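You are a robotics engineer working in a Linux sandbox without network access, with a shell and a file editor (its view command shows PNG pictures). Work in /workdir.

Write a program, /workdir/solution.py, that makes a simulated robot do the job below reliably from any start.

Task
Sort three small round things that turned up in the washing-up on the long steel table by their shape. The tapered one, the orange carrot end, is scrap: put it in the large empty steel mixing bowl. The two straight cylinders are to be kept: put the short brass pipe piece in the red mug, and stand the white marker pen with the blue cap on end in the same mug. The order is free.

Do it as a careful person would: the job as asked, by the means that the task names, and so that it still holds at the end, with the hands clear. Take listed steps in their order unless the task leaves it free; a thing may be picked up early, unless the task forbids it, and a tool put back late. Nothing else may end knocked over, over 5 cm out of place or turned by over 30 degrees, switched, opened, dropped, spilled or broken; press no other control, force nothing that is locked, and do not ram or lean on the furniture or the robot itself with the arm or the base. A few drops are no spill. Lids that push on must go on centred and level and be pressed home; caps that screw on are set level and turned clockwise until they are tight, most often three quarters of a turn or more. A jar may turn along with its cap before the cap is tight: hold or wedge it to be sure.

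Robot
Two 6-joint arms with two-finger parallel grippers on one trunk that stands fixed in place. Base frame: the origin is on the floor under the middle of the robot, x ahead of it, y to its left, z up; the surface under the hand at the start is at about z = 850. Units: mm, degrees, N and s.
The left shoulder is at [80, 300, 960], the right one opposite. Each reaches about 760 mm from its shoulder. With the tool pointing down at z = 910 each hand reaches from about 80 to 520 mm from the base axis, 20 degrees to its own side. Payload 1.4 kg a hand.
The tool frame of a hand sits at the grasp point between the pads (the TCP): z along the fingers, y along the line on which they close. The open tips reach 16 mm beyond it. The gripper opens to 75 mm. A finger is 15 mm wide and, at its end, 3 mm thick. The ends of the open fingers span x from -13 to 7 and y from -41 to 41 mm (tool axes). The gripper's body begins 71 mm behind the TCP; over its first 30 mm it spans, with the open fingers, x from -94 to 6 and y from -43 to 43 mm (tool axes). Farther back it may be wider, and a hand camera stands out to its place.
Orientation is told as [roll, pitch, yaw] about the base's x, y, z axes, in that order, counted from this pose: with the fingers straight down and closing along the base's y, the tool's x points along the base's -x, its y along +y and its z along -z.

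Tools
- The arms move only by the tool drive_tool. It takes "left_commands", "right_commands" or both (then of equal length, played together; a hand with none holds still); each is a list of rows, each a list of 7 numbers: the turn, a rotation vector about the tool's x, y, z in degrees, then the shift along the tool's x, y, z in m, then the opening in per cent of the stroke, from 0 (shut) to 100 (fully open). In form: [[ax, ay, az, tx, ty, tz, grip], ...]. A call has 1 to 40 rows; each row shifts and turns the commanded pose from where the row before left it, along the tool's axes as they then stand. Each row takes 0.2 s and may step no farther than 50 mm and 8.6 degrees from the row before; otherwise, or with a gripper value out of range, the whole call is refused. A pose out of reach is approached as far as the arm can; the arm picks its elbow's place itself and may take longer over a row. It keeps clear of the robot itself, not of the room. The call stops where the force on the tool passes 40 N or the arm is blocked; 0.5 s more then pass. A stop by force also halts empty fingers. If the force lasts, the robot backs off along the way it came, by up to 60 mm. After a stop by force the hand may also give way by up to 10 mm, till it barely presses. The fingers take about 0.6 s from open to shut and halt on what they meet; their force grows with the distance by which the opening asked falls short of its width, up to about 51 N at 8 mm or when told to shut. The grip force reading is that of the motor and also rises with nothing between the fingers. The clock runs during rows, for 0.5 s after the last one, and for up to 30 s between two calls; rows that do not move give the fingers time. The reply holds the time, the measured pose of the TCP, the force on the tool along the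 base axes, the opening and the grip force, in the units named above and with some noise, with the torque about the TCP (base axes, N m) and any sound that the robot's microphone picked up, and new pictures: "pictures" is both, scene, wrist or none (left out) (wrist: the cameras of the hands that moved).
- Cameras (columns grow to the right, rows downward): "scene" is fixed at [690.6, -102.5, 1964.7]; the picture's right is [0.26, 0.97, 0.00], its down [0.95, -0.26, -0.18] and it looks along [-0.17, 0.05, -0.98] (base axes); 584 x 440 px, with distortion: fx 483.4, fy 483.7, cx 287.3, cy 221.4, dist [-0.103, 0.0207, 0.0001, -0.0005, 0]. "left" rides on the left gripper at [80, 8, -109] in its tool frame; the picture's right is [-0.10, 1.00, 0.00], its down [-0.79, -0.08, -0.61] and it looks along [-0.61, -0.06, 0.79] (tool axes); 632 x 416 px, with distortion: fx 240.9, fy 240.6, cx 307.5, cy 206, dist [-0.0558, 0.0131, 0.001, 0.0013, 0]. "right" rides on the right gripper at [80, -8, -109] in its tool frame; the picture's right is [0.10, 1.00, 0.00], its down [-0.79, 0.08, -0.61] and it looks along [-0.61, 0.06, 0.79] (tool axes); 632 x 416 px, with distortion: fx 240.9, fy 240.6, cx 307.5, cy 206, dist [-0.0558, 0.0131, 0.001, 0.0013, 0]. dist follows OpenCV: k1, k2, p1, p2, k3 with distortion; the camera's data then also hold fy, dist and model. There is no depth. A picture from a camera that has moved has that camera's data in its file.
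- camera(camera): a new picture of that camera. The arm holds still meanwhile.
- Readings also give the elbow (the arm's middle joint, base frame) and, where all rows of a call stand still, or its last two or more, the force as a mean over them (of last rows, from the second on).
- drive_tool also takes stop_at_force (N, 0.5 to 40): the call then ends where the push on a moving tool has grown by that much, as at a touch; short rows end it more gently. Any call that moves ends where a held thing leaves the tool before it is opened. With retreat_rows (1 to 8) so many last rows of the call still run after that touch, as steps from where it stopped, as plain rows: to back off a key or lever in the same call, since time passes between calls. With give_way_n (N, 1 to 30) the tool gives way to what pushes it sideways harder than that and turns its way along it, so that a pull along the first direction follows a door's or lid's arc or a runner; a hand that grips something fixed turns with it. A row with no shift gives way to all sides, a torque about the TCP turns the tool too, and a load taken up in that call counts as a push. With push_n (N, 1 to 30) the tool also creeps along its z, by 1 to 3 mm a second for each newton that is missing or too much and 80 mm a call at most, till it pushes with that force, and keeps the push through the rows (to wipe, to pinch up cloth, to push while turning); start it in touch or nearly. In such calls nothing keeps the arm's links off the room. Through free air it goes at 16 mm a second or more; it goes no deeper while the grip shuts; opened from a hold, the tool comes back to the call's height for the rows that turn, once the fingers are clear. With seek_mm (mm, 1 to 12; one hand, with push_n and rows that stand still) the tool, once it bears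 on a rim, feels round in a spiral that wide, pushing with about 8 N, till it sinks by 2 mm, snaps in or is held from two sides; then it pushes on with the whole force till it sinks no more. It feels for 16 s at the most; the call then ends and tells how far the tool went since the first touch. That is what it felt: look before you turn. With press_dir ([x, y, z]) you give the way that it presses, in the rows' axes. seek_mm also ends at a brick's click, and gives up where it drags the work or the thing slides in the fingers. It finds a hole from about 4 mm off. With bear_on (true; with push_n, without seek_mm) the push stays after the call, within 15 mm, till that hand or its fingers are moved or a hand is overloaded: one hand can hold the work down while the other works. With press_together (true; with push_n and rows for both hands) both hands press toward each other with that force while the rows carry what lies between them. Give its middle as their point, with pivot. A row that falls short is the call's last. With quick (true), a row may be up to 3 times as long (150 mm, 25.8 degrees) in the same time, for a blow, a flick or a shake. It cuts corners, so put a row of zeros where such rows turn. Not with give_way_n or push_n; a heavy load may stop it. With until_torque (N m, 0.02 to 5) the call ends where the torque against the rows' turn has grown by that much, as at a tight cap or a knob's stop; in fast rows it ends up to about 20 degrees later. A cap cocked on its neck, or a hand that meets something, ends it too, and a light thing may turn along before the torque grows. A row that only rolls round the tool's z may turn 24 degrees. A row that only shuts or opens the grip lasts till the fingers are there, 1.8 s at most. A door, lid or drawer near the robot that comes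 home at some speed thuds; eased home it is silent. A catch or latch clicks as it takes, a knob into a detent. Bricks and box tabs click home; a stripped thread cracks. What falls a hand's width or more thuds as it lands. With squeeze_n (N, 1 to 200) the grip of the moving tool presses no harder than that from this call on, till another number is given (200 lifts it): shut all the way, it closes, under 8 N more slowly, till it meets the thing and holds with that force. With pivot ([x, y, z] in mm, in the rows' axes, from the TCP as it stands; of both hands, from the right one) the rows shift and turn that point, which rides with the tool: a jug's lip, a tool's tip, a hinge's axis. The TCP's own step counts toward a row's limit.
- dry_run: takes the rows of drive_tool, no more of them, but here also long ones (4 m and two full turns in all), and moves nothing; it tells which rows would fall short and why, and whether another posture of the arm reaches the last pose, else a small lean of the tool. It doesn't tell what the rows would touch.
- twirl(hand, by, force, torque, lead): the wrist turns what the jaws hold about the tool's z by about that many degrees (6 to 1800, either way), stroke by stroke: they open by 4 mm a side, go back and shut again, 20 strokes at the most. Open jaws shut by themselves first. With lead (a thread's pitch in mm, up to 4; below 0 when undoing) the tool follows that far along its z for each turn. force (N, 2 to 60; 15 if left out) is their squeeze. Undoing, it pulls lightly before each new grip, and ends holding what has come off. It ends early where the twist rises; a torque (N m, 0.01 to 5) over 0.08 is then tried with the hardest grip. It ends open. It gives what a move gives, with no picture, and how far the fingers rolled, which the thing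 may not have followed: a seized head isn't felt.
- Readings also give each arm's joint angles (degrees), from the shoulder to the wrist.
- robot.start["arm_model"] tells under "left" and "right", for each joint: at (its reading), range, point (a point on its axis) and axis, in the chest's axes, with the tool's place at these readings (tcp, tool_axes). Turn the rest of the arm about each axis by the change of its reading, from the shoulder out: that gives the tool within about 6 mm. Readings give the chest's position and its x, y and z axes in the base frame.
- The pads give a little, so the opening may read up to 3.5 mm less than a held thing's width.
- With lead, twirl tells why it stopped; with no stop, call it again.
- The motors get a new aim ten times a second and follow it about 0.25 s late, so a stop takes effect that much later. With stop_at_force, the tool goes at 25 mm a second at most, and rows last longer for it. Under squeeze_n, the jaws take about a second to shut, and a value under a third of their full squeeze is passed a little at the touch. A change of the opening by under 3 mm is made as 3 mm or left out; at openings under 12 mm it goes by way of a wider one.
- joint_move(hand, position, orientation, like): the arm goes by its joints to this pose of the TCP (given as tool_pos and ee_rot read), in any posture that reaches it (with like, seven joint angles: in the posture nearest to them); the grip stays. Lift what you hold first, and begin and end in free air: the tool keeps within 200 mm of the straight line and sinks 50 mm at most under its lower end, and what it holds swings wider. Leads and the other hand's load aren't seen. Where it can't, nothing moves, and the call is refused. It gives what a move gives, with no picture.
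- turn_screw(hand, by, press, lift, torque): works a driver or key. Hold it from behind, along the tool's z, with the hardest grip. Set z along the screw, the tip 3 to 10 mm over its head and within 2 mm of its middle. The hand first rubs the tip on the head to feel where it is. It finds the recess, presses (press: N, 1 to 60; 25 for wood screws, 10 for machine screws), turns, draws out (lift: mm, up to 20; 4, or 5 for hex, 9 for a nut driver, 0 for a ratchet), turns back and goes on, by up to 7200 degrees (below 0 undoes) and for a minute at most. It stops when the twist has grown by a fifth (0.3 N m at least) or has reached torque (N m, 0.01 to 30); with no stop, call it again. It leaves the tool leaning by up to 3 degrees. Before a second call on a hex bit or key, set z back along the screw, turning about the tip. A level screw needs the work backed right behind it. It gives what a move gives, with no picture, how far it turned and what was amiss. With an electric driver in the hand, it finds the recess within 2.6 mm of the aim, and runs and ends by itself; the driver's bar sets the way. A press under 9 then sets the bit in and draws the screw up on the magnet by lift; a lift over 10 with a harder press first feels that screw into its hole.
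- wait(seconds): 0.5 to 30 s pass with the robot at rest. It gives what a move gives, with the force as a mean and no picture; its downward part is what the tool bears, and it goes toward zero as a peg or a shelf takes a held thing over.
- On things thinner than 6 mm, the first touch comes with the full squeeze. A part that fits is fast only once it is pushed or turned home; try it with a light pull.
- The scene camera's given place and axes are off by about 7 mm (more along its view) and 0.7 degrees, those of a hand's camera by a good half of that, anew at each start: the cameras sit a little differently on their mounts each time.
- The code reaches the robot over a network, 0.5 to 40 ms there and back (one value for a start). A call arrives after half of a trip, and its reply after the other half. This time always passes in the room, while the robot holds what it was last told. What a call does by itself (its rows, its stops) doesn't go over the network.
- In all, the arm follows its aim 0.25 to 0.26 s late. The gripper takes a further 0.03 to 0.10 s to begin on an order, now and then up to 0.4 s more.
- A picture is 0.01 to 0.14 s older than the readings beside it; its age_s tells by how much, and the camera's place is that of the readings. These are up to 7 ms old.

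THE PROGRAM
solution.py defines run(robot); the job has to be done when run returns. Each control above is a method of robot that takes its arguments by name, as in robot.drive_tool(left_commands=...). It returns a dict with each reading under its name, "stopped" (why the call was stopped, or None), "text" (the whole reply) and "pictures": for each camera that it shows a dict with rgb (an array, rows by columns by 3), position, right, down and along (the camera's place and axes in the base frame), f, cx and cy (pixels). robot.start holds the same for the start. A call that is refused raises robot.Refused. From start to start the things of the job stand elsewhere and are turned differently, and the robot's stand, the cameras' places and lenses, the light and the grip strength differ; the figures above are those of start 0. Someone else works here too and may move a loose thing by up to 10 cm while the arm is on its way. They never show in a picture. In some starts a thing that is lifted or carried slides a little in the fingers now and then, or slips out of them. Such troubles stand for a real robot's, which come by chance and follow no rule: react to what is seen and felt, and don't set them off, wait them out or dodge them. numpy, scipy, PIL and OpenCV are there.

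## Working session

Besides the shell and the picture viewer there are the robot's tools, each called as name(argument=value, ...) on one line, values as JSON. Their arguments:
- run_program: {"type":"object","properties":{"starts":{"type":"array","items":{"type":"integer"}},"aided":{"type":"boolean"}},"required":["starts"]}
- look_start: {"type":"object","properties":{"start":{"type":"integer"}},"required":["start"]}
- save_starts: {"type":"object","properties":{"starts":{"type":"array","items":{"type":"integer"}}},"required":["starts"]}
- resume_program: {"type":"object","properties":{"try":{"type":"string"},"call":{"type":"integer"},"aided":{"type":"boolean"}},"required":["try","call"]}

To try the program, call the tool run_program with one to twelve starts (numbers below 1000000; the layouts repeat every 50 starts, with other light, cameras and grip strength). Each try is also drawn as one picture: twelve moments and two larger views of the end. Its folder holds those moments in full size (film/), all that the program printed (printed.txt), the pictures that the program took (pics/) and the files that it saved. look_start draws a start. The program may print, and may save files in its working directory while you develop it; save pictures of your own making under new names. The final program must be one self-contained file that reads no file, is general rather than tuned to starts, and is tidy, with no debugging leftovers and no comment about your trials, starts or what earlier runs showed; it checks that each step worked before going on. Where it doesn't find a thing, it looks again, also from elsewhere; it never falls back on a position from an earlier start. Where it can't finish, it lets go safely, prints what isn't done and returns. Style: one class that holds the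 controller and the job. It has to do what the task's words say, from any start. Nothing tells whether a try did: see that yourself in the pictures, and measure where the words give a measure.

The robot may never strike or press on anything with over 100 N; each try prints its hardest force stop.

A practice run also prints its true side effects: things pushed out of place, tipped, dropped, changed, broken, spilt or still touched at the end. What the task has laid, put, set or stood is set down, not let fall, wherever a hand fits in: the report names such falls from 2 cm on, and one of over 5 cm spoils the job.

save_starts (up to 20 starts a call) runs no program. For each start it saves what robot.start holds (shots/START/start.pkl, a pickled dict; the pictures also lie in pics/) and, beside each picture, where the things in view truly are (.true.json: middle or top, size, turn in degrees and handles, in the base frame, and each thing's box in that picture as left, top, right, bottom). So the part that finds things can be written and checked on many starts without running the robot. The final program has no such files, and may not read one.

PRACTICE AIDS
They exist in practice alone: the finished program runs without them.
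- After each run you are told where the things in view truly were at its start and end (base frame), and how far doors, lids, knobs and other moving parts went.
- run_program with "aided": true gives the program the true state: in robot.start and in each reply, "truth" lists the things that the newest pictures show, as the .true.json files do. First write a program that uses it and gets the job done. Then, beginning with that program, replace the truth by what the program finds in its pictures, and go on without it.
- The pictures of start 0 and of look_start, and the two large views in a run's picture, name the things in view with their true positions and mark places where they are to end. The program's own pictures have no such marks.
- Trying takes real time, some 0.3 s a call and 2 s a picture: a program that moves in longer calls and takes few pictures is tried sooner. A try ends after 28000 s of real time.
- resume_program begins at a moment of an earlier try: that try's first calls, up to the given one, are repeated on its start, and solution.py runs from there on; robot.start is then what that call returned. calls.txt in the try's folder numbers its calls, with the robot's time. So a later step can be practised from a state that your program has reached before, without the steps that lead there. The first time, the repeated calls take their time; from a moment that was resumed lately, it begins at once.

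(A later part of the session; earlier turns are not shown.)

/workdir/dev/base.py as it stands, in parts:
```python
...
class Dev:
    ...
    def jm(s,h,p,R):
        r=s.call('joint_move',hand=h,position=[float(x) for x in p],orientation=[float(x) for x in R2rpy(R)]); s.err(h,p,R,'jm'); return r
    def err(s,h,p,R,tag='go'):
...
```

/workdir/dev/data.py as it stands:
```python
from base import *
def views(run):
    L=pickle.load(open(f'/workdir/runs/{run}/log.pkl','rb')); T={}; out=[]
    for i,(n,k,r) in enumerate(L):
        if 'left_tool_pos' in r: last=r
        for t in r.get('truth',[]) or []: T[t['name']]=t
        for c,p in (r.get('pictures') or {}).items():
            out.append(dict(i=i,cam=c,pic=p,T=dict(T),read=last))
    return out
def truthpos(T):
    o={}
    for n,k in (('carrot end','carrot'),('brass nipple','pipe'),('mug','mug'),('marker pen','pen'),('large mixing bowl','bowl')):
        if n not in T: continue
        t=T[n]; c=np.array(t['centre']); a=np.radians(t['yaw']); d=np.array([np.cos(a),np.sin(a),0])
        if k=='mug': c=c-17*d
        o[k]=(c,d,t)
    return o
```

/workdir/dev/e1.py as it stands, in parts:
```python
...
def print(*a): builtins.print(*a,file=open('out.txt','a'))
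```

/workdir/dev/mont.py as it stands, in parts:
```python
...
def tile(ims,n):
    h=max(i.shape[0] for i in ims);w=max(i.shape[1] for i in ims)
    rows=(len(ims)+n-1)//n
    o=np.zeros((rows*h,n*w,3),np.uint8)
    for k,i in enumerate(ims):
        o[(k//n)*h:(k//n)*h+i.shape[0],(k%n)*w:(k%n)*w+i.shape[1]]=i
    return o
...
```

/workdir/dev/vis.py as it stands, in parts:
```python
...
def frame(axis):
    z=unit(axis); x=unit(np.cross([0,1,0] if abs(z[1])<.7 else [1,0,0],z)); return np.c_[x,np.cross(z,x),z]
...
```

View /workdir/dev/m1.png

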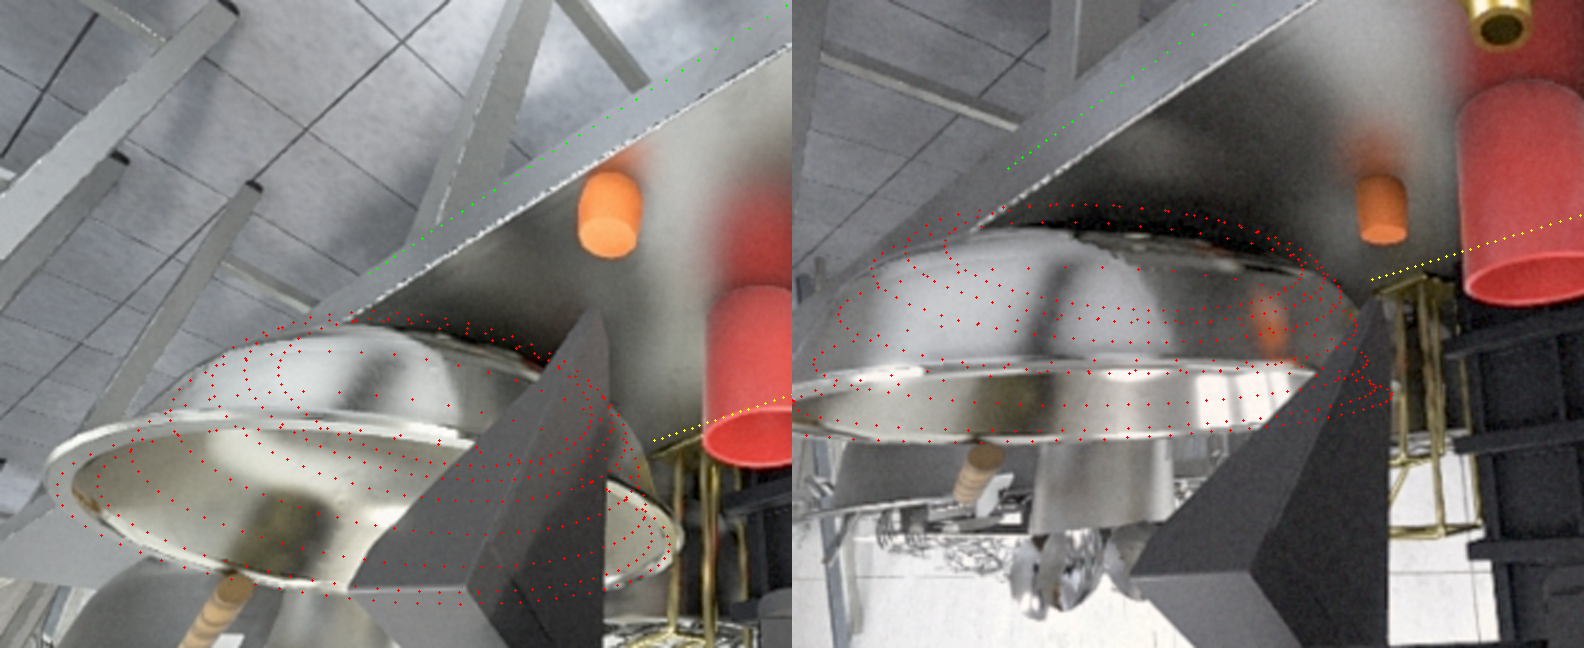

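```bash
cd /workdir/dev; cat > p1.py <<'E'
"""Put the carrot end in the mixing bowl, and the brass pipe piece and the marker pen in the red mug.

Things are found by matching their outlines in the pictures. One Kalman filter holds their
places together with the errors of the arms' readings and of the scene camera. Grasps, set-downs
and paths are chosen by testing a model of the hand against a model of the table's contents.
Units are mm and degrees, in the base frame unless said otherwise.
"""
import cv2
import numpy as np
from scipy.spatial import ConvexHull
from scipy.spatial.transform import Rotation

UP = np.array([0.0, 0.0, 1.0])
HANDS = ("left", "right")
SIDE = {"left": 1.0, "right": -1.0}

# Arm. Joints are counted alike for both arms: swing, shoulder, elbow, wrist pitch, yaw and roll.
UPPER_ARM, FOREARM, FOREARM_BEND, WRIST_LINK = 264.0, 252.2, 13.76, 74.0
WRIST_IN_TOOL = np.array([-44.0, 0.0, -166.3])
TOOL_DOWN = np.diag([-1.0, 1.0, -1.0])
JOINT_LOW = np.array([-100.0, -70.0, 27.0, -82.0, -80.0, -111.0])
JOINT_HIGH = np.array([100.0, 105.0, 165.0, 83.0, 80.0, 111.0])
MID_POSTURE = np.array([-20.0, 35.0, 65.0, 45.0, 0.0, 0.0])
FRICTION_LAG = np.array([0.2, 0.65, 0.45, 0.5, 0.28, 0.28])
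STROKE = 75.0

# Hand, in the tool frame; a finger's y counts from its gripping face.
FINGER_OUTLINE = np.array([[8.3, 18.0, -43.0], [7.9, 6.65, -15.0], [7.55, 2.0, 12.75], [5.6, 0.0, 14.4],
                           [-4.5, 0.0, 13.7], [-17.5, 0.0, -1.5], [-38.0, 1.1, -24.7]])
FINGER_FRONT = np.array([[7.5, 15.0], [9.0, -58.0]])
FINGER_BACK = np.array([[2.0, 16.0], [-4.5, 14.5], [-17.5, -1.0], [-42.0, -26.0], [-62.0, -39.0], [-90.0, -47.0]])
FINGER_THICKNESS = ([-63.0, -15.0, 13.0], [26.0, 6.7, 3.0])
CAMERA_IN_TOOL = {"left": np.array([80.0, 7.8, -110.8]), "right": np.array([80.0, -7.8, -110.8])}

# Room. The crates stand a fixed way behind the table's front edge.
TABLE, FREE_DEPTH, MUG_FLOOR, BOWL_FLOOR = 850.0, 260.0, 857.0, 853.0
MUG_WALL = np.array([[34.0, 850.0], [37.1, 940.0]])
BOWL_WALL = np.array([[100.0, 850.0], [122.0, 858.0], [138.0, 875.0], [153.0, 905.0], [171.0, 960.0], [183.0, 964.0]])

# Things, as parts turned about their axis: (colour, [(height, radius), ...]).
SHAPES = {
    "mug": [("red", [(-44.5, 35.4), (-41.2, 36.1), (45.3, 39.2), (47.0, 37.2)]), ("hole", [(45.6, 35.2)])],
    "pen": [("blue", [(19.0, 10.5), (58.1, 10.6)]), ("white", [(-65.7, 9.5), (17.1, 9.5)]),
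            ("white", [(58.1, 8.4), (65.5, 7.8)])],
    "carrot": [("orange", [(-15.5, 14.4), (-9.4, 15.6), (-1.7, 15.9), (17.3, 13.6)])],
    "pipe": [("brass", [(-20.5, 10.4), (19.7, 10.6)]), ("brass", [(-3.6, 14.8), (2.5, 14.8)]),
             ("hole", [(19.4, 7.2)])],
}
HALF_LENGTH = {"mug": 46.0, "pen": 66.5, "carrot": 17.0, "pipe": 20.0}
RADIUS = {"mug": 39.0, "pen": 11.0, "carrot": 16.5, "pipe": 15.0}
LYING_HEIGHT = {"pen": 10.0, "carrot": 15.5, "pipe": 13.5}
SQUEEZE = {"pen": 30.0, "carrot": 12.0, "pipe": 45.0}
GRIP_WIDTH = {"pen": (13.0, 28.0), "carrot": (22.0, 37.0), "pipe": (15.0, 33.0)}
TASKS = {"pipe": ("left", "mug"), "pen": ("left", "mug"), "carrot": ("right", "bowl")}

# Filter state. Per arm: joint offsets, joint scale errors, a shift in the base frame, a shift in
# the tool frame, and a passing shift and turn. Then the scene camera's shift and turn, and each
# thing's x, y and yaw.
ARM_SPREAD = np.array([1.0, 1.5, 1.5, 3.0, 3.0, 3.0] + [1.2] * 6 + [10.0] * 3 + [2.5] * 3 + [1.2] * 3 + [0.35] * 3)
SCENE_SPREAD = np.array([5.0, 5.0, 8.0, 0.5, 0.5, 0.5])
NEW_THING_SPREAD = np.array([15.0, 15.0, 12.0])
SLOTS = {"left": np.arange(24), "right": np.arange(24, 48), "scene": np.arange(48, 54),
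         **{name: np.arange(54 + 3 * i, 57 + 3 * i) for i, name in enumerate(SHAPES)}}
MATCHED = 0.3


# ---------------------------------------------------------------- geometry

def unit(v):
    return v / np.maximum(np.linalg.norm(v, axis=-1, keepdims=True), 1e-12)


def ramp(value, zero, one):
    return np.clip((value - zero) / (one - zero), 0.0, 1.0)


def turn(vector):
    return Rotation.from_rotvec(vector, degrees=True).as_matrix()


def turn_between(first, second):
    """Rotation vector, in the base frame, that takes the first axes to the second."""
    return Rotation.from_matrix(second @ np.swapaxes(first, -1, -2)).as_rotvec(degrees=True)


def heading(angle):
    angle = np.radians(angle)
    return np.stack([np.cos(angle), np.sin(angle), np.zeros_like(angle)], -1)


def bearing(v):
    return np.degrees(np.arctan2(v[..., 1], v[..., 0]))


def grid(*ranges):
    return np.stack(np.meshgrid(*ranges, indexing="ij"), -1).reshape(-1, len(ranges)).astype(float)


def tool_axes(azimuth, tilt):
    """Tool axes with the jaws level and the fingers tilted from straight down towards azimuth."""
    ahead, tilt = heading(azimuth), np.radians(tilt)[..., None]
    x, z = -np.cos(tilt) * ahead - np.sin(tilt) * UP, np.sin(tilt) * ahead - np.cos(tilt) * UP
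    return np.stack([x, np.cross(z, x), z], -1)


def axes_about(axis):
    x = unit(np.cross([0.0, 1.0, 0.0] if abs(axis[1]) < 0.7 else [1.0, 0.0, 0.0], axis))
    return np.column_stack([x, np.cross(axis, x), axis])


def rings(profile, count=32):
    circle = heading(np.arange(count) * 360.0 / count)
    return np.vstack([radius * circle + height * UP for height, radius in profile])


def resample(line, step):
    """Evenly spaced points along a polyline, with both of its ends."""
    length = np.r_[0.0, np.cumsum(np.linalg.norm(np.diff(line, axis=0), axis=1))]
    at = np.linspace(0.0, length[-1], int(np.ceil(length[-1] / step)) + 1)
    return np.column_stack([np.interp(at, length, column) for column in line.T])


def cylinder_gap(points, centre, axis, half_length, radius):
    offset = points - centre
    along = offset @ axis
    end = np.abs(along) - half_length
    side = np.sqrt(np.maximum(np.einsum("...i,...i", offset, offset) - along ** 2, 0.0)) - radius
    return np.minimum(np.maximum(end, side), 0.0) + np.hypot(np.maximum(end, 0.0), np.maximum(side, 0.0))


def wall_gap(points, middle, profile):
    """Distance to the wall of a vessel, given as (radius, z) points about an upright axis."""
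    radius, z = np.hypot(points[..., 0] - middle[0], points[..., 1] - middle[1]), points[..., 2]
    gap = np.inf
    for start, step in zip(profile, np.diff(profile, axis=0)):
        t = np.clip(((radius - start[0]) * step[0] + (z - start[1]) * step[1]) / (step @ step), 0.0, 1.0)
        gap = np.minimum(gap, np.hypot(radius - start[0] - t * step[0], z - start[1] - t * step[1]))
    return gap - 2.1


def hand_model(opening):
    """Spheres (x, y, z, radius) in the tool frame that stand for the fingers, body and camera."""
    edges = np.vstack([resample(FINGER_FRONT, 4.0), resample(FINGER_BACK, 5.0)])
    outer = np.vstack([edges, [[-4, 0], [-8, -14], [-8, -30], [-22, -22], [-22, -40], [-42, -45]]])
    inner = edges[edges[:, 1] > -20][::2]
    finger = np.vstack([np.column_stack([outer[:, 0], np.interp(outer[:, 1], *FINGER_THICKNESS), outer[:, 1]]),
                        np.column_stack([inner[:, 0], np.zeros(len(inner)), inner[:, 1]])]) + [0, opening / 2, 0]
    fingers = np.vstack([finger, finger * [1, -1, 1]])
    width = max(32.0, opening / 2 + 14)
    plate = grid(np.linspace(-82, -3, 5), np.linspace(-width, width, 5), [-70], [14])
    motor = grid([-44], [0], [-105, -135, -165], [38])
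    camera = [[0, 0, -110, 12], [22, 0, -110, 12], [44, 0, -110, 12], [62, 0, -110, 14], [80, -8, -110, 21],
              [80, 8, -110, 21]]
    return np.vstack([np.column_stack([fingers, np.zeros(len(fingers))]), plate, motor, camera])


def load_model(name, centre, axis):
    """Points on a held thing, in the form of hand_model."""
    profile = [ring for colour, part in SHAPES[name] if colour != "hole" for ring in resample(np.array(part), 16.0)]
    points = rings(profile, 8) @ axes_about(axis).T + centre
    return np.column_stack([points, np.zeros(len(points))])


# ---------------------------------------------------------------- kinematics

def arm_base(hand):
    return np.array([60.0, 300.0 * SIDE[hand], 960.0])


def arm_direction(swing, elevation):
    elevation = np.radians(elevation)[..., None]
    return np.cos(elevation) * heading(swing) + np.sin(elevation) * UP


def forward(hand, joints):
    swing, shoulder, elbow, pitch, yaw, roll = np.moveaxis(joints, -1, 0)
    link = 90 - shoulder - elbow - pitch
    wrist = (arm_base(hand) + 20.0 * heading(swing) + UPPER_ARM * arm_direction(swing, 90 - shoulder)
             + FOREARM * arm_direction(swing, link + pitch + FOREARM_BEND) + WRIST_LINK * arm_direction(swing, link))
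    yaw, roll = np.radians(yaw)[..., None], np.radians(roll)[..., None]
    z = np.cos(yaw) * arm_direction(swing, link) + np.sin(yaw) * heading(swing + 90)
    under = arm_direction(swing, link - 90)
    x = np.cos(roll) * under + np.sin(roll) * np.cross(z, under)
    axes = np.stack([x, np.cross(z, x), z], -1)
    return wrist - axes @ WRIST_IN_TOOL, axes


def inverse(hand, position, axes):
    """Joints for a tool pose, elbow up; out of reach gives a straight arm."""
    wrist = position + axes @ WRIST_IN_TOOL - arm_base(hand)
    swing, z = bearing(wrist), axes[..., 2]
    link = np.arctan2(z[..., 2], (z * heading(swing)).sum(-1))
    out = np.hypot(wrist[..., 0], wrist[..., 1]) - 20.0 - WRIST_LINK * np.cos(link)
    rise = wrist[..., 2] - WRIST_LINK * np.sin(link)
    span = np.hypot(out, rise)
    upper = np.arctan2(rise, out) + np.arccos(
        np.clip((UPPER_ARM ** 2 + span ** 2 - FOREARM ** 2) / (2 * UPPER_ARM * span), -1.0, 1.0))
    fore = np.degrees(np.arctan2(rise - UPPER_ARM * np.sin(upper), out - UPPER_ARM * np.cos(upper))) - FOREARM_BEND
    upper, link = np.degrees(upper), np.degrees(link)
    over = arm_direction(swing, link + 90)
    yaw = np.degrees(np.arcsin(np.clip((z * heading(swing + 90)).sum(-1), -1.0, 1.0)))
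    roll = np.degrees(np.arctan2((axes[..., 1] * over).sum(-1), -(axes[..., 0] * over).sum(-1)))
    return np.stack([swing, 90 - upper, upper - fore, fore - link, yaw, roll], -1)


def jacobian(function, x, indices=None):
    value = function(x)
    result = np.zeros((len(value), len(x)))
    for i in range(len(x)) if indices is None else indices:
        result[:, i] = (function(x + 0.01 * (np.arange(len(x)) == i)) - value) / 0.01
    return value, result


def adjust(residual, weights, start, prior, covariance, indices=None, tolerance=1.0):
    """Robust Kalman update, iterated from start. Returns the new estimate and its covariance."""
    information, x = np.linalg.inv(covariance), start
    for _ in range(3):
        value, slope = jacobian(residual, x, indices)
        weight = weights / (1 + (value / tolerance) ** 2)
        total = information + slope.T @ (weight[:, None] * slope)
        x = x - np.linalg.solve(total, slope.T @ (weight * value) + information @ (x - prior))
    return x, np.linalg.inv(total)


# ---------------------------------------------------------------- pictures

def project(camera, points):
    local = (points - camera["position"]) @ camera["axes"]
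    depth = np.maximum(local[..., 2], 1.0)
    x, y = np.clip(local[..., 0] / depth, -2.0, 2.0), np.clip(local[..., 1] / depth, -2.0, 2.0)
    k1, k2, p1, p2, k3 = camera["dist"]
    r2 = x * x + y * y
    radial = 1 + r2 * (k1 + r2 * (k2 + r2 * k3))
    return np.stack([camera["f"] * (x * radial + 2 * p1 * x * y + p2 * (r2 + 2 * x * x)) + camera["cx"],
                     camera["fy"] * (y * radial + p1 * (r2 + 2 * y * y) + 2 * p2 * x * y) + camera["cy"]], -1)


def back_project(camera, pixels, height):
    """Where the pixels' rays meet the level plane at this height; far away if they don't."""
    matrix = np.array([[camera["f"], 0, camera["cx"]], [0, camera["fy"], camera["cy"]], [0, 0, 1]])
    flat = cv2.undistortPoints(np.reshape(pixels, (-1, 1, 2)).astype(float), matrix, np.array(camera["dist"], float))
    rays = np.column_stack([flat[:, 0], np.ones(len(flat))]) @ camera["axes"].T
    drop = max(camera["position"][2] - height, 1.0)
    return camera["position"] + rays * (drop / np.maximum(-rays[:, 2:], 1e-4))


def in_picture(image, pixels):
    return np.all((pixels > 3) & (pixels < np.array(image.shape[1::-1]) - 4), axis=-1)


def sample(image, pixels, method=cv2.INTER_LINEAR):
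    pixels = pixels.astype(np.float32)
    return cv2.remap(image, pixels[..., 0], pixels[..., 1], method, borderMode=cv2.BORDER_REPLICATE)


def likeness(rgb, colour):
    """How well pixels have the named colour, from 0 to 1."""
    red, green, blue = np.moveaxis(rgb, -1, 0)
    top = rgb.max(-1)
    saturation = (top - rgb.min(-1)) / (np.abs(top) + 12)
    if colour == "white":
        return ramp(saturation, 0.3, 0.15) * ramp(top, 60, 120)
    middle, width, least = {"red": (-2, 12, 0.15), "orange": (20, 12, 0.35), "brass": (46, 20, 0.15),
                            "blue": (-126, 20, 0.3)}[colour]
    hue = np.degrees(np.arctan2(1.732 * (green - blue), 2 * red - green - blue))
    return ramp(saturation, least, least + 0.2) * ramp(np.abs(hue - middle), 1.25 * width, 0.75 * width)


def make_view(picture):
    """A picture with a map of each colour's strength and the gradients of those maps."""
    rgb = picture["rgb"].astype(np.float32)
    chroma = rgb.max(-1) - rgb.min(-1)
    maps = {colour: likeness(rgb, colour) * chroma for colour in ("red", "orange", "brass", "blue")}
    maps.update(white=rgb.mean(-1), hole=-rgb[..., 0], dark=-100 * np.log(rgb.mean(-1) + 15))
    slopes = {}
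    for colour, strength in maps.items():
        smooth = cv2.GaussianBlur(strength.astype(np.float32), (0, 0), 0.9)
        slopes[colour] = np.dstack([cv2.Sobel(smooth, -1, 1, 0), cv2.Sobel(smooth, -1, 0, 1)]) / 8
    lens = {key: picture[key] for key in ("f", "fy", "cx", "cy", "dist")}
    axes = Rotation.from_matrix(np.column_stack([picture["right"], picture["down"], picture["along"]])).as_matrix()
    return {"rgb": rgb, "maps": maps, "slopes": slopes,
            "camera": dict(lens, position=np.array(picture["position"], float), axes=axes)}


def normals(camera, points, tangents):
    along = unit(project(camera, points + 0.1 * tangents) - project(camera, points))
    return along[..., ::-1] * [1, -1]


def outline(camera, name, centre, axis):
    """A thing's outline as seen: per part its colour, points on it, and outward normals in the picture."""
    parts = []
    for colour, profile in SHAPES[name]:
        points = rings(profile) @ axes_about(axis).T + centre
        local = (points - camera["position"]) @ camera["axes"]
        if local[:, 2].min() < 8 or (colour == "hole" and axis @ unit(camera["position"] - points.mean(0)) < 0.15):
            continue
        flat = local[:, :2] / local[:, 2:] * camera["f"]
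        hull = cv2.convexHull(flat.astype(np.float32), returnPoints=False)[:, 0]
        parts.append((colour, points[hull], flat[hull], local[hull, 2]))
    result = []
    for colour, points, flat, depth in parts:
        length = np.r_[0.0, np.cumsum(np.linalg.norm(np.roll(flat, -1, 0) - flat, axis=1))]
        count = int(np.clip(length[-1] / 2.5, 16, 160))
        at = (np.arange(count) + 0.5) * length[-1] / count
        first = np.searchsorted(length, at) - 1
        second = (first + 1) % len(flat)
        t = ((at - length[first]) / np.diff(length)[first])[:, None]
        spots = flat[first] + t * (flat[second] - flat[first])
        t = t * depth[first, None] / (t * depth[first, None] + (1 - t) * depth[second, None])
        keep = np.ones(count, bool)
        for other_colour, _, other, _ in parts:
            if other is not flat and other_colour != "hole" and colour not in ("blue", "hole"):
                sides, offset = unit(np.roll(other, -1, 0) - other), spots[:, None] - other
                keep &= (offset[..., 0] * sides[:, 1] - offset[..., 1] * sides[:, 0]).max(1) > 0.3
        if keep.any():
            chords = (points[second] - points[first])[keep]
            on_edge = points[first][keep] + t[keep] * chords
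            result.append((colour, on_edge, normals(camera, on_edge, unit(chords))))
    return result


def edge_score(view, colour, pixels, outward):
    """From 0 to 1: how sharply the colour ends at these pixels, going outward."""
    fall = -(sample(view["slopes"][colour], pixels) * outward).sum(-1)
    fall = np.maximum(fall, -0.7 * fall if colour == "white" else 0.0)
    return fall / (fall + 10) * in_picture(view["rgb"], pixels)


def slide(view, camera, edges, radius):
    """The shift in the picture, within radius, at which an outline fits best, and its score."""
    steps = np.linspace(-radius, radius, 2 * int(np.clip(radius / 1.4, 2, 22)) + 1)
    shifts, score, count = grid(steps, steps), 0.0, 0
    for colour, points, outward in edges:
        every = max(1, len(points) // 30)
        pixels = project(camera, points[::every]) + shifts[:, None]
        score = score + edge_score(view, colour, pixels, outward[::every]).mean(1) * len(points)
        count += len(points)
    if not count:
        return np.zeros(2), 0.0
    best = np.argmax(score * (1 - 0.08 * (shifts ** 2).sum(1) / radius ** 2))
    return shifts[best], score[best] / count


def find_edges(view, colour, pixels, outward, reach):
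    """Along each normal, how far off the edge of that colour lies, and how clear it is."""
    steps = np.arange(-reach - 2.5, reach + 2.6, 0.5)
    lines = pixels[:, None] + steps[:, None] * outward[:, None]
    across = 0.8 * (outward[:, ::-1] * [1, -1])[:, None]
    rgb = sum(sample(view["rgb"], lines + side * across, cv2.INTER_CUBIC) for side in (-1, 0, 1)) / 3
    change = (np.linalg.norm(rgb[:, 6:-4] - rgb[:, 4:-6], axis=-1)
              + np.linalg.norm(rgb[:, 7:-3] - rgb[:, 3:-7], axis=-1) / 2)
    if colour == "hole":
        fitting = ramp((rgb[:, 8:-2, 0] + 10) / np.maximum(rgb[:, 2:-8, 0] + 10, 1.0), 1.05, 1.4)
    else:
        like = likeness(rgb, colour)
        fitting = np.maximum(like[:, :-10], like[:, 2:-8]) * (1 - 0.75 * np.maximum(like[:, 9:-1], like[:, 10:]))
    peak = (change >= np.roll(change, 1, 1)) & (change > np.roll(change, -1, 1))
    peak[:, [0, -1]] = False
    clear, steps, row = peak * fitting * change / (change + 40), steps[5:-5], np.arange(len(pixels))
    best = np.clip((clear * np.exp(-0.5 * (steps / reach) ** 2)).argmax(1), 1, len(steps) - 2)
    before, top, after = (change[row, best + k] for k in (-1, 0, 1))
    fine = np.clip(0.5 * (before - after) / np.minimum(before - 2 * top + after, -1e-6), -0.5, 0.5)
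    return steps[best] + 0.5 * fine, clear[row, best]


def behind_hand(eye, points, opening):
    """Which points the hand hides from its own camera; all in the tool frame."""
    rays = points - eye
    hidden = (rays[:, 0] < 0) & (eye[2] + rays[:, 2] * (12 - eye[0]) / np.minimum(rays[:, 0], -1e-6) < -50)
    finger = np.vstack([grid([-6, 9], [0, 4], [16]), grid([-72, 10], [0, 27], [-60])]) + [0, opening / 2, 0]
    for side in (-1, 1):
        faces = ConvexHull(finger * [1, side, 1]).equations
        rate = rays @ faces[:, :3].T
        t = -(faces[:, :3] @ eye + faces[:, 3]) / np.where(np.abs(rate) < 1e-9, 1e-9, rate)
        hidden |= np.where(rate < 0, t, 0.0).max(1) < np.where(rate > 0, t, 1.0).min(1)
    return hidden


E
cat > p2.py <<'E'
class Sorter:
    """The controller and the job."""

    def __init__(self, robot):
        self.robot = robot
        self.reading = robot.start
        self.random = np.random.default_rng(0)
        self.command = {}
        self.grip = dict.fromkeys(HANDS, 100.0)
        self.way_out = {hand: [] for hand in HANDS}
        self.mount = {}
        self.state = np.zeros(66)
        self.covariance = np.diag(np.r_[ARM_SPREAD, ARM_SPREAD, SCENE_SPREAD, np.tile(NEW_THING_SPREAD, 4)] ** 2)
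        self.last_look = {}
        self.pitch = {}
        self.handle = None
        self.bowl = None
        self.front = None
        self.scene = None
        self.held = None
        self.in_mug = {}
        self.setbacks = dict.fromkeys(TASKS, 0)
        for hand in HANDS:
            self.bound_arm_error(hand)

    # ------------------------------------------------------------ the model of the arms

    def read_pose(self, hand):
        axes = Rotation.from_euler("xyz", self.reading[hand + "_ee_rot"], degrees=True).as_matrix() @ TOOL_DOWN
        return np.array(self.reading[hand + "_tool_pos"], float), axes

    def joints(self, hand):
        return inverse(hand, *self.read_pose(hand))

    def opening(self, hand):
        return self.reading[hand + "_opening"]

    def true_pose(self, hand, joints=None, state=None):
        """Where the tool truly is at these joint readings."""
        joints = self.joints(hand) if joints is None else joints
        error = (self.state if state is None else state)[SLOTS[hand]]
        middle = MID_POSTURE * [SIDE[hand], 1, 1, 1, 1, 1]
        position, axes = forward(hand, joints + error[:6] + error[6:12] * (joints - middle) / 60)
        return position + error[12:15] + axes @ error[15:18] + error[18:21], turn(error[21:]) @ axes

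    def joints_for(self, hand, position, axes):
        """The joint readings at which the tool truly has this pose."""
        error = self.state[SLOTS[hand]]
        middle = MID_POSTURE * [SIDE[hand], 1, 1, 1, 1, 1]
        axes = turn(-error[21:]) @ axes
        joints = inverse(hand, position - error[12:15] - axes @ error[15:18] - error[18:21], axes)
        readings = (joints - error[:6] + error[6:12] * middle / 60) / (1 + error[6:12] / 60)
        readings[..., 2] = np.where(joints[..., 2] < FOREARM_BEND + 1, FOREARM_BEND, readings[..., 2])
        return readings

    def bound_arm_error(self, hand):
        """Tell the filter that the readings are good to some millimetres at the fingertips."""
        joints = MID_POSTURE * [SIDE[hand], 1, 1, 1, 1, 1]
        self.state, self.covariance = adjust(
            lambda state: self.true_pose(hand, joints, state)[0] - forward(hand, joints)[0],
            np.full(3, 1 / 6.0 ** 2), self.state, self.state, self.covariance, SLOTS[hand])

    # ------------------------------------------------------------ seeing

    def picture(self, eye):
        return make_view(self.robot.camera(camera=eye)["pictures"][eye])

    def camera(self, eye, view, state=None):
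        state = self.state if state is None else state
        given = view["camera"]
        if eye == "scene":
            error = state[SLOTS[eye]]
            return dict(given, position=given["position"] + error[:3], axes=turn(error[3:]) @ given["axes"])
        position, axes = self.true_pose(eye, state=state)
        mount = self.mount[eye]
        return dict(mount, position=position + axes @ mount["position"], axes=axes @ mount["axes"])

    def calibrate_mount(self, hand):
        """Find where the hand's camera sits from the outline of the fingers at two openings."""
        line = resample(FINGER_OUTLINE, 2.5)
        middles, tangents = (line[1:] + line[:-1]) / 2, unit(np.diff(line, axis=0))
        shots = []
        for opening in (35.0, STROKE):
            self.set_opening(hand, opening)
            shots.append((self.picture(hand), self.opening(hand)))
        given = shots[0][0]["camera"]
        mount = dict(given, position=CAMERA_IN_TOOL[hand], axes=self.read_pose(hand)[1].T @ given["axes"])
        for steps in (np.arange(-13.0, 13.1, 1.0), np.arange(-1.6, 1.7, 0.2)):
            shifts, score = grid(steps, steps, steps), 0.0
            for view, opening in shots:
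                for side in (-1, 1):
                    points = (middles + [0, opening / 2, 0]) * [1, side, 1]
                    outward = -side * normals(mount, points, tangents * [1, side, 1])
                    score = score + edge_score(view, "dark", project(mount, points - shifts[:, None]), outward).mean(1)
            mount["position"] = mount["position"] + shifts[np.argmax(score)]
        self.mount[hand] = mount

    def pose(self, name, place=None, pitch=None):
        """Centre and axis of a thing at rest, from its x, y and yaw and its axis' pitch."""
        x, y, yaw = self.state[SLOTS[name]] if place is None else place
        pitch = self.pitch[name] if pitch is None else pitch
        height = HALF_LENGTH[name] if pitch else LYING_HEIGHT[name]
        return np.array([x, y, TABLE + height]), np.sign(pitch) * UP if pitch else heading(yaw)

    def held_pose(self):
        position, axes = self.true_pose(self.held["hand"])
        return position + axes @ self.held["centre"], axes @ self.held["axis"]

    def unhidden(self, eye, view, camera, name, edges):
        """The stretches of a thing's outline that are in the picture and hidden by nothing known."""
        holding = self.held is not None and self.held["name"] == name
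        blockers = [] if holding else [gap for key, gap in self.obstacles().items() if key not in (name, "room")]
        if self.held and not holding:
            load, size = self.held_pose(), self.held["name"]
            blockers.append(lambda points: cylinder_gap(points, *load, HALF_LENGTH[size], RADIUS[size]))
        result = []
        for colour, points, outward in edges:
            keep = in_picture(view["rgb"], project(camera, points))
            sight = camera["position"] - points
            length = np.minimum(np.linalg.norm(sight, axis=1), 320.0)[:, None, None]
            rays = points[:, None] + unit(sight)[:, None] * length * np.linspace(0.02, 0.95, 70)[:, None]
            for gap in blockers:
                keep &= gap(rays).min(1) > 0.5
            if eye != "scene":
                mount = self.mount[eye]
                in_tool = (points - camera["position"]) @ camera["axes"] @ mount["axes"].T + mount["position"]
                keep &= ~behind_hand(mount["position"], in_tool, self.opening(eye) + 2 * holding)
            if keep.any():
                result.append((colour, points[keep], outward[keep]))
        return result

    def fit(self, eye, view, layout, start, prior, covariance, indices=None, reaches=(3.0, 2.0), shift=0.0):
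        """Fit outlines to a picture. layout(x) gives the camera and each thing's centre and axis.

        Returns x, its covariance, and for each thing the share of its outline that lies on edges.
        """
        x, updated, support = start, covariance, {}
        for reach in reaches:
            camera, poses = layout(x)
            marks, weights = [], []
            for name, (centre, axis) in poses.items():
                hits = []
                for colour, points, outward in self.unhidden(eye, view, camera, name,
                                                             outline(camera, name, centre, axis)):
                    pixels = project(camera, points) + shift
                    offset, clear = find_edges(view, colour, pixels, outward, reach)
                    along = (points - centre) @ axis
                    marks.append((name, along[:, None], points - centre - along[:, None] * axis,
                                  pixels + offset[:, None] * outward, outward))
                    weights.append(clear / 4)
                    hits.append(ramp(clear, 0.05, 0.3) * ramp(np.abs(offset), 1.8, 0.8))
                support[name] = np.concatenate(hits).mean() if hits else 0.0
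            if not marks:
                break

            def residual(guess):
                lens, places = layout(guess)
                return np.concatenate([
                    ((project(lens, places[key][0] + along * places[key][1] + radial) - target) * outward).sum(1)
                    for key, along, radial, target, outward in marks])

            tolerance = max(0.3 * reach, np.linalg.norm(shift))
            x, updated = adjust(residual, np.concatenate(weights), x, prior, covariance, indices, tolerance)
            shift = 0.0
        return x, updated, support

    def fit_state(self, eye, view, names, prior, **options):
        def layout(state):
            return self.camera(eye, view, state), {name: self.pose(name, state[SLOTS[name]]) for name in names}

        indices = np.concatenate([SLOTS[key] for key in [eye, *names]])
        self.state, self.covariance, support = self.fit(eye, view, layout, self.state, *prior, indices, **options)
        return support

    def guesses(self, name, view, camera):
        """Places (x, y, yaw) and pitches at which a thing might be, from where its colour shows."""
        strength = view["maps"][SHAPES[name][0][0]]
        rows, columns = np.nonzero(strength > 22)
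        if not len(rows):
            return []
        spots = back_project(camera, np.column_stack([columns, rows]), self.pose(name, (0, 0, 0), name != "pen")[0][2])
        keep = (spots[:, 0] > self.front - 25) & (spots[:, 0] < self.front + FREE_DEPTH + 15) & (abs(spots[:, 1]) < 520)
        if name != "mug" and "mug" in self.pitch:
            keep &= np.linalg.norm(spots[:, :2] - self.pose("mug")[0][:2], axis=1) > 40
        spots, mass, seeds = spots[keep, :2], strength[rows, columns][keep] ** 2, []
        size = max(RADIUS[name], 20.0)
        while len(spots) and len(seeds) < 6:
            cell = np.unique(np.floor(spots / size), axis=0, return_inverse=True)[1].ravel()
            seed = spots[cell == np.argmax(np.bincount(cell, mass))].mean(0)
            for _ in range(3):
                near = np.linalg.norm(spots - seed, axis=1) < 1.3 * size
                seed = np.average(spots[near], axis=0, weights=mass[near])
            seeds.append(seed)
            spots, mass = spots[~near], mass[~near]
        attitudes = {"mug": [(0, 90)], "pen": [(yaw, 0) for yaw in range(0, 360, 10)],
                     "pipe": [(0, 90)] + [(yaw, 0) for yaw in range(0, 360, 30)],
                     "carrot": [(0, 90)] + [(yaw, 0) for yaw in range(0, 360, 30)]}[name]
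        lever = 38.0 if name == "pen" else 0.0
        return [(np.r_[seed - lever * heading(float(yaw))[:2], yaw], pitch)
                for seed in seeds for yaw, pitch in attitudes]

    def search(self, name, eye, view):
        """The best match for a thing anywhere in a picture, as (support, place, pitch), or None."""
        camera, ranked = self.camera(eye, view), []
        for place, pitch in self.guesses(name, view, camera):
            centre, axis = self.pose(name, place, pitch)
            radius = max(0.7 * RADIUS[name], 9.0) * camera["f"] / np.linalg.norm(centre - camera["position"])
            shift, score = slide(view, camera, outline(camera, name, centre, axis), radius)
            place = np.r_[back_project(camera, project(camera, centre) + shift, centre[2])[0, :2], place[2]]
            ranked.append((score, place, pitch))
        ranked.sort(key=lambda entry: -entry[0])
        best = None
        for score, place, pitch in [r for r in ranked if r[2]][:3] + [r for r in ranked if not r[2]][:3]:
            if score < 0.5 * MATCHED:
                continue
            place, _, support = self.fit(eye, view, lambda x: (camera, {name: self.pose(name, x, pitch)}), place,
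                                         place, np.diag(NEW_THING_SPREAD ** 2), reaches=(5.0, 3.0, 2.0, 2.0))
            share, score, _ = self.match(name, eye, view, self.pose(name, place, pitch), 1.0)
            support = support[name] * (1.0 if pitch or name == "pen" else 0.88)
            if share > 0.4 and score > MATCHED and support > 0.45 and (best is None or support > best[0]):
                best = (support, place, pitch)
        return best

    def match(self, name, eye, view, pose, radius):
        """The share of a thing's outline that is in sight, its score, and the shift that fits best."""
        camera = self.camera(eye, view)
        whole = outline(camera, name, *pose)
        edges = self.unhidden(eye, view, camera, name, whole)
        shift, score = slide(view, camera, edges, radius)
        return sum(len(part[1]) for part in edges) / max(sum(len(part[1]) for part in whole), 1), score, shift

    def place_anew(self, name, place, pitch):
        slots = SLOTS[name]
        self.state[slots], self.pitch[name] = place, pitch
        self.covariance[slots, :] = self.covariance[:, slots] = 0.0
        self.covariance[slots, slots] = NEW_THING_SPREAD ** 2

    def age(self, eye):
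        """Let the filter forget what may have changed since the last look."""
        for name in SHAPES:
            self.covariance[SLOTS[name], SLOTS[name]] += 0.3
        if eye == "scene":
            return
        joints, slots = self.joints(eye), SLOTS[eye][18:]
        keep = np.exp(-np.abs(joints - self.last_look.get(eye, joints)).sum() / 50 - 0.05)
        self.last_look[eye] = joints
        self.state[slots] *= keep
        self.covariance[slots, :] *= keep
        self.covariance[:, slots] *= keep
        self.covariance[slots, slots] += (1 - keep ** 2) * ARM_SPREAD[18:] ** 2

    def look(self, eye, wanted=(), view=None):
        """Take a picture and update the filter. Returns the things seen and those that are gone.

        Wanted things are also searched for afresh, in case they have moved or fallen over.
        """
        view = view or self.picture(eye)
        self.age(eye)
        if self.held and self.held["hand"] == eye:
            self.measure_hold(view)
        prior, seen, gone = (self.state.copy(), self.covariance.copy()), [], []
        for name in [name for name in SHAPES if name in self.pitch]:
            slope = jacobian(lambda x: project(self.camera(eye, view, x), self.pose(name, x[SLOTS[name]])[0]),
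                             self.state, np.r_[SLOTS[eye], SLOTS[name]])[1]
            spread = np.sqrt(np.linalg.eigvalsh(slope @ self.covariance @ slope.T)[-1])
            share, score, shift = self.match(name, eye, view, self.pose(name), min(3 * spread + 4, 60.0))
            if share > 0.25 and score > MATCHED:
                seen.append(name)
                self.fit_state(eye, view, [name], (self.state, self.covariance), reaches=(4.0,), shift=shift)
            elif share > 0.6:
                gone.append(name)
        support = self.fit_state(eye, view, seen, prior, reaches=(3.0, 2.0, 2.0))
        doubtful = [name for name in seen if support[name] < 0.35]
        if doubtful:
            seen, gone = [name for name in seen if name not in doubtful], gone + doubtful
            self.state = prior[0].copy() if not seen else self.state
            self.fit_state(eye, view, seen, prior, reaches=(3.0, 2.0))
        for name in [name for name in SHAPES if name in gone or name in wanted]:
            found = self.search(name, eye, view)
            if found and (name not in seen or found[0] > support[name] + 0.12):
                self.place_anew(name, *found[1:])
                self.fit_state(eye, view, [name], (self.state, self.covariance))
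                seen.append(name)
        return set(seen), set(gone) - set(seen)

    def measure_hold(self, view):
        """Measure how the held thing sits between the fingers."""
        hand, name, centre, axis = (self.held[key] for key in ("hand", "name", "centre", "axis"))
        mount, sideways = self.mount[hand], np.cross(axis, [0.0, 1.0, 0.0])

        def layout(x):
            return mount, {name: (centre + x[:3], turn(x[3] * np.array([0.0, 1.0, 0.0]) + x[4] * sideways) @ axis)}

        def attempt(start, spread):
            return self.fit(hand, view, layout, start, start, np.diag(np.square(spread)), reaches=(5.0, 3.0, 2.0))

        x, _, support = attempt(np.zeros(5), [1.5, 1.0, 1.5, 3.0, 2.0])
        if support[name] < 0.6:
            starts = np.array([np.r_[slip * axis + dip * sideways, swing, 0.0]
                               for slip, dip, swing in grid(np.arange(-20, 21, 4), [-5, 0, 5], [-24, -12, 0, 12, 24])])
            scores = [slide(view, mount, self.unhidden(hand, view, mount, name, outline(
                mount, name, *layout(start)[1][name])), 3.0)[1] for start in starts]
            other, _, other_support = attempt(starts[np.argmax(scores)], [4.0, 1.5, 4.0, 8.0, 3.0])
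            if other_support[name] > support[name] + 0.1:
                x, support = other, other_support
        if support[name] > 0.35:
            self.held["centre"], self.held["axis"] = layout(x)[1][name]
        self.held["support"] = support[name]

    def find_landmarks(self):
        """Find the bowl's rim and the table's front edge in the last scene picture."""
        view = self.scene
        camera, circle = self.camera("scene", view), heading(np.arange(0.0, 360.0, 5.0))
        middle = np.array([600.0, 0.0, 964.0])
        for offsets in (grid(np.arange(-180, 181, 5), np.arange(-480, 481, 5), [0]),
                        grid(np.arange(-6, 7), np.arange(-6, 7), [0])):
            points = (middle + offsets)[:, None] + 184.0 * circle
            outward = normals(camera, middle + 184.0 * circle, np.cross(UP, circle))
            fall = np.abs((sample(view["slopes"]["dark"], project(camera, points)) * outward).sum(-1))
            middle = middle + offsets[np.argmax((fall / (fall + 5)).mean(1))]
        self.bowl = middle[:2]
        xs = np.arange(340.0, 620.0, 2.0)
        strip = grid(xs, middle[1] + np.arange(210.0, 600.0, 6.0), [TABLE]).reshape(len(xs), -1, 3)
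        shade = sample(view["maps"]["dark"].astype(np.float32), project(camera, strip))
        step = np.abs(sum(np.roll(shade, k, 0) - np.roll(shade, -k, 0) for k in range(1, 9))) / 8
        sharp = np.abs(np.roll(shade, 1, 0) - np.roll(shade, -1, 0))
        score = np.median(step, axis=1) * np.sqrt(np.median(sharp, axis=1))
        self.front = xs[8 + np.argmax(score[8:-8])]

    def find_handle(self):
        """The direction of the mug's handle; one that doesn't show lies behind the mug."""
        camera, centre = self.camera("scene", self.scene), self.pose("mug")[0]
        angles = np.arange(0.0, 360.0, 4.0)
        loop = np.array([[48, 30], [56, 30], [63, 28], [68, 20], [68, 8]], float)
        points = centre + loop[:, :1] * heading(angles)[:, None] + loop[:, 1:] * UP
        aside = 13.0 * heading(angles + 90)[:, None]
        red = [sample(self.scene["maps"]["red"].astype(np.float32), project(camera, points + k * aside))
               for k in (-1, 0, 1)]
        score = np.maximum(red[1] - np.maximum(red[0], red[2]), 0.0).mean(1)
        self.handle = angles[np.argmax(score)] if score.max() > 10 else bearing(centre - camera["position"])

E
cat > stub.py <<'E'
    def obstacles(self):
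        gaps = {"bowl": lambda points: wall_gap(points, self.bowl, BOWL_WALL)}
        return gaps
E
cat > tscene.py <<'E'
import pickle,json,os,time,sys,numpy as np
exec(open('p1.py').read()+open('p2.py').read()+open('stub.py').read())
from data import truthpos
np.set_printoptions(precision=0,suppress=True,linewidth=170)
class Rb: pass
for s in sorted(map(int,os.listdir('../shots'))):
    st=pickle.load(open(f'../shots/{s}/start.pkl','rb')); rb=Rb(); rb.start=st; S=Sorter(rb)
    T=truthpos({t['name']:t for c in ('scene','left') for t in json.load(open(f'../shots/{s}/pics/000_{c}.true.json'))['things']})
    t0=time.time(); S.scene=make_view(st['pictures']['scene']); S.find_landmarks()
    line=f"{s} bowl {S.bowl-T['bowl'][0][:2]} front {S.front-S.bowl[0]:.0f}"
    for n in SHAPES:
        f=S.search(n,'scene',S.scene)
        if not f: line+=f' {n} NONE'; continue
        S.place_anew(n,*f[1:]); sh,sc,_=S.match(n,'scene',S.scene,S.pose(n),1.)
        line+=f" {n} {f[1][:2]-T[n][0][:2]} {f[0]:.2f}/{sc:.2f}"+(f" y{(f[1][2]-T[n][2]['yaw']+180)%360-180:.0f}" if n=='pen' else '' if f[2] else ' LYING')
    S.find_handle(); print(line,f"h{(S.handle-T['mug'][2]['yaw']+180)%360-180:.0f} {time.time()-t0:.1f}s")
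E
python3 tscene.py
```

```text
Traceback (most recent call last):
  File "/workdir/dev/tscene.py", line 12, in <module>
    f=S.search(n,'scene',S.scene)
  File "<string>", line 584, in search
  File "<string>", line 560, in guesses
  File "<string>", line 482, in pose
numpy._core._exceptions._UFuncNoLoopError: ufunc 'sign' did not contain a loop with signature matching types <class 'numpy.dtypes.BoolDType'> -> None
```

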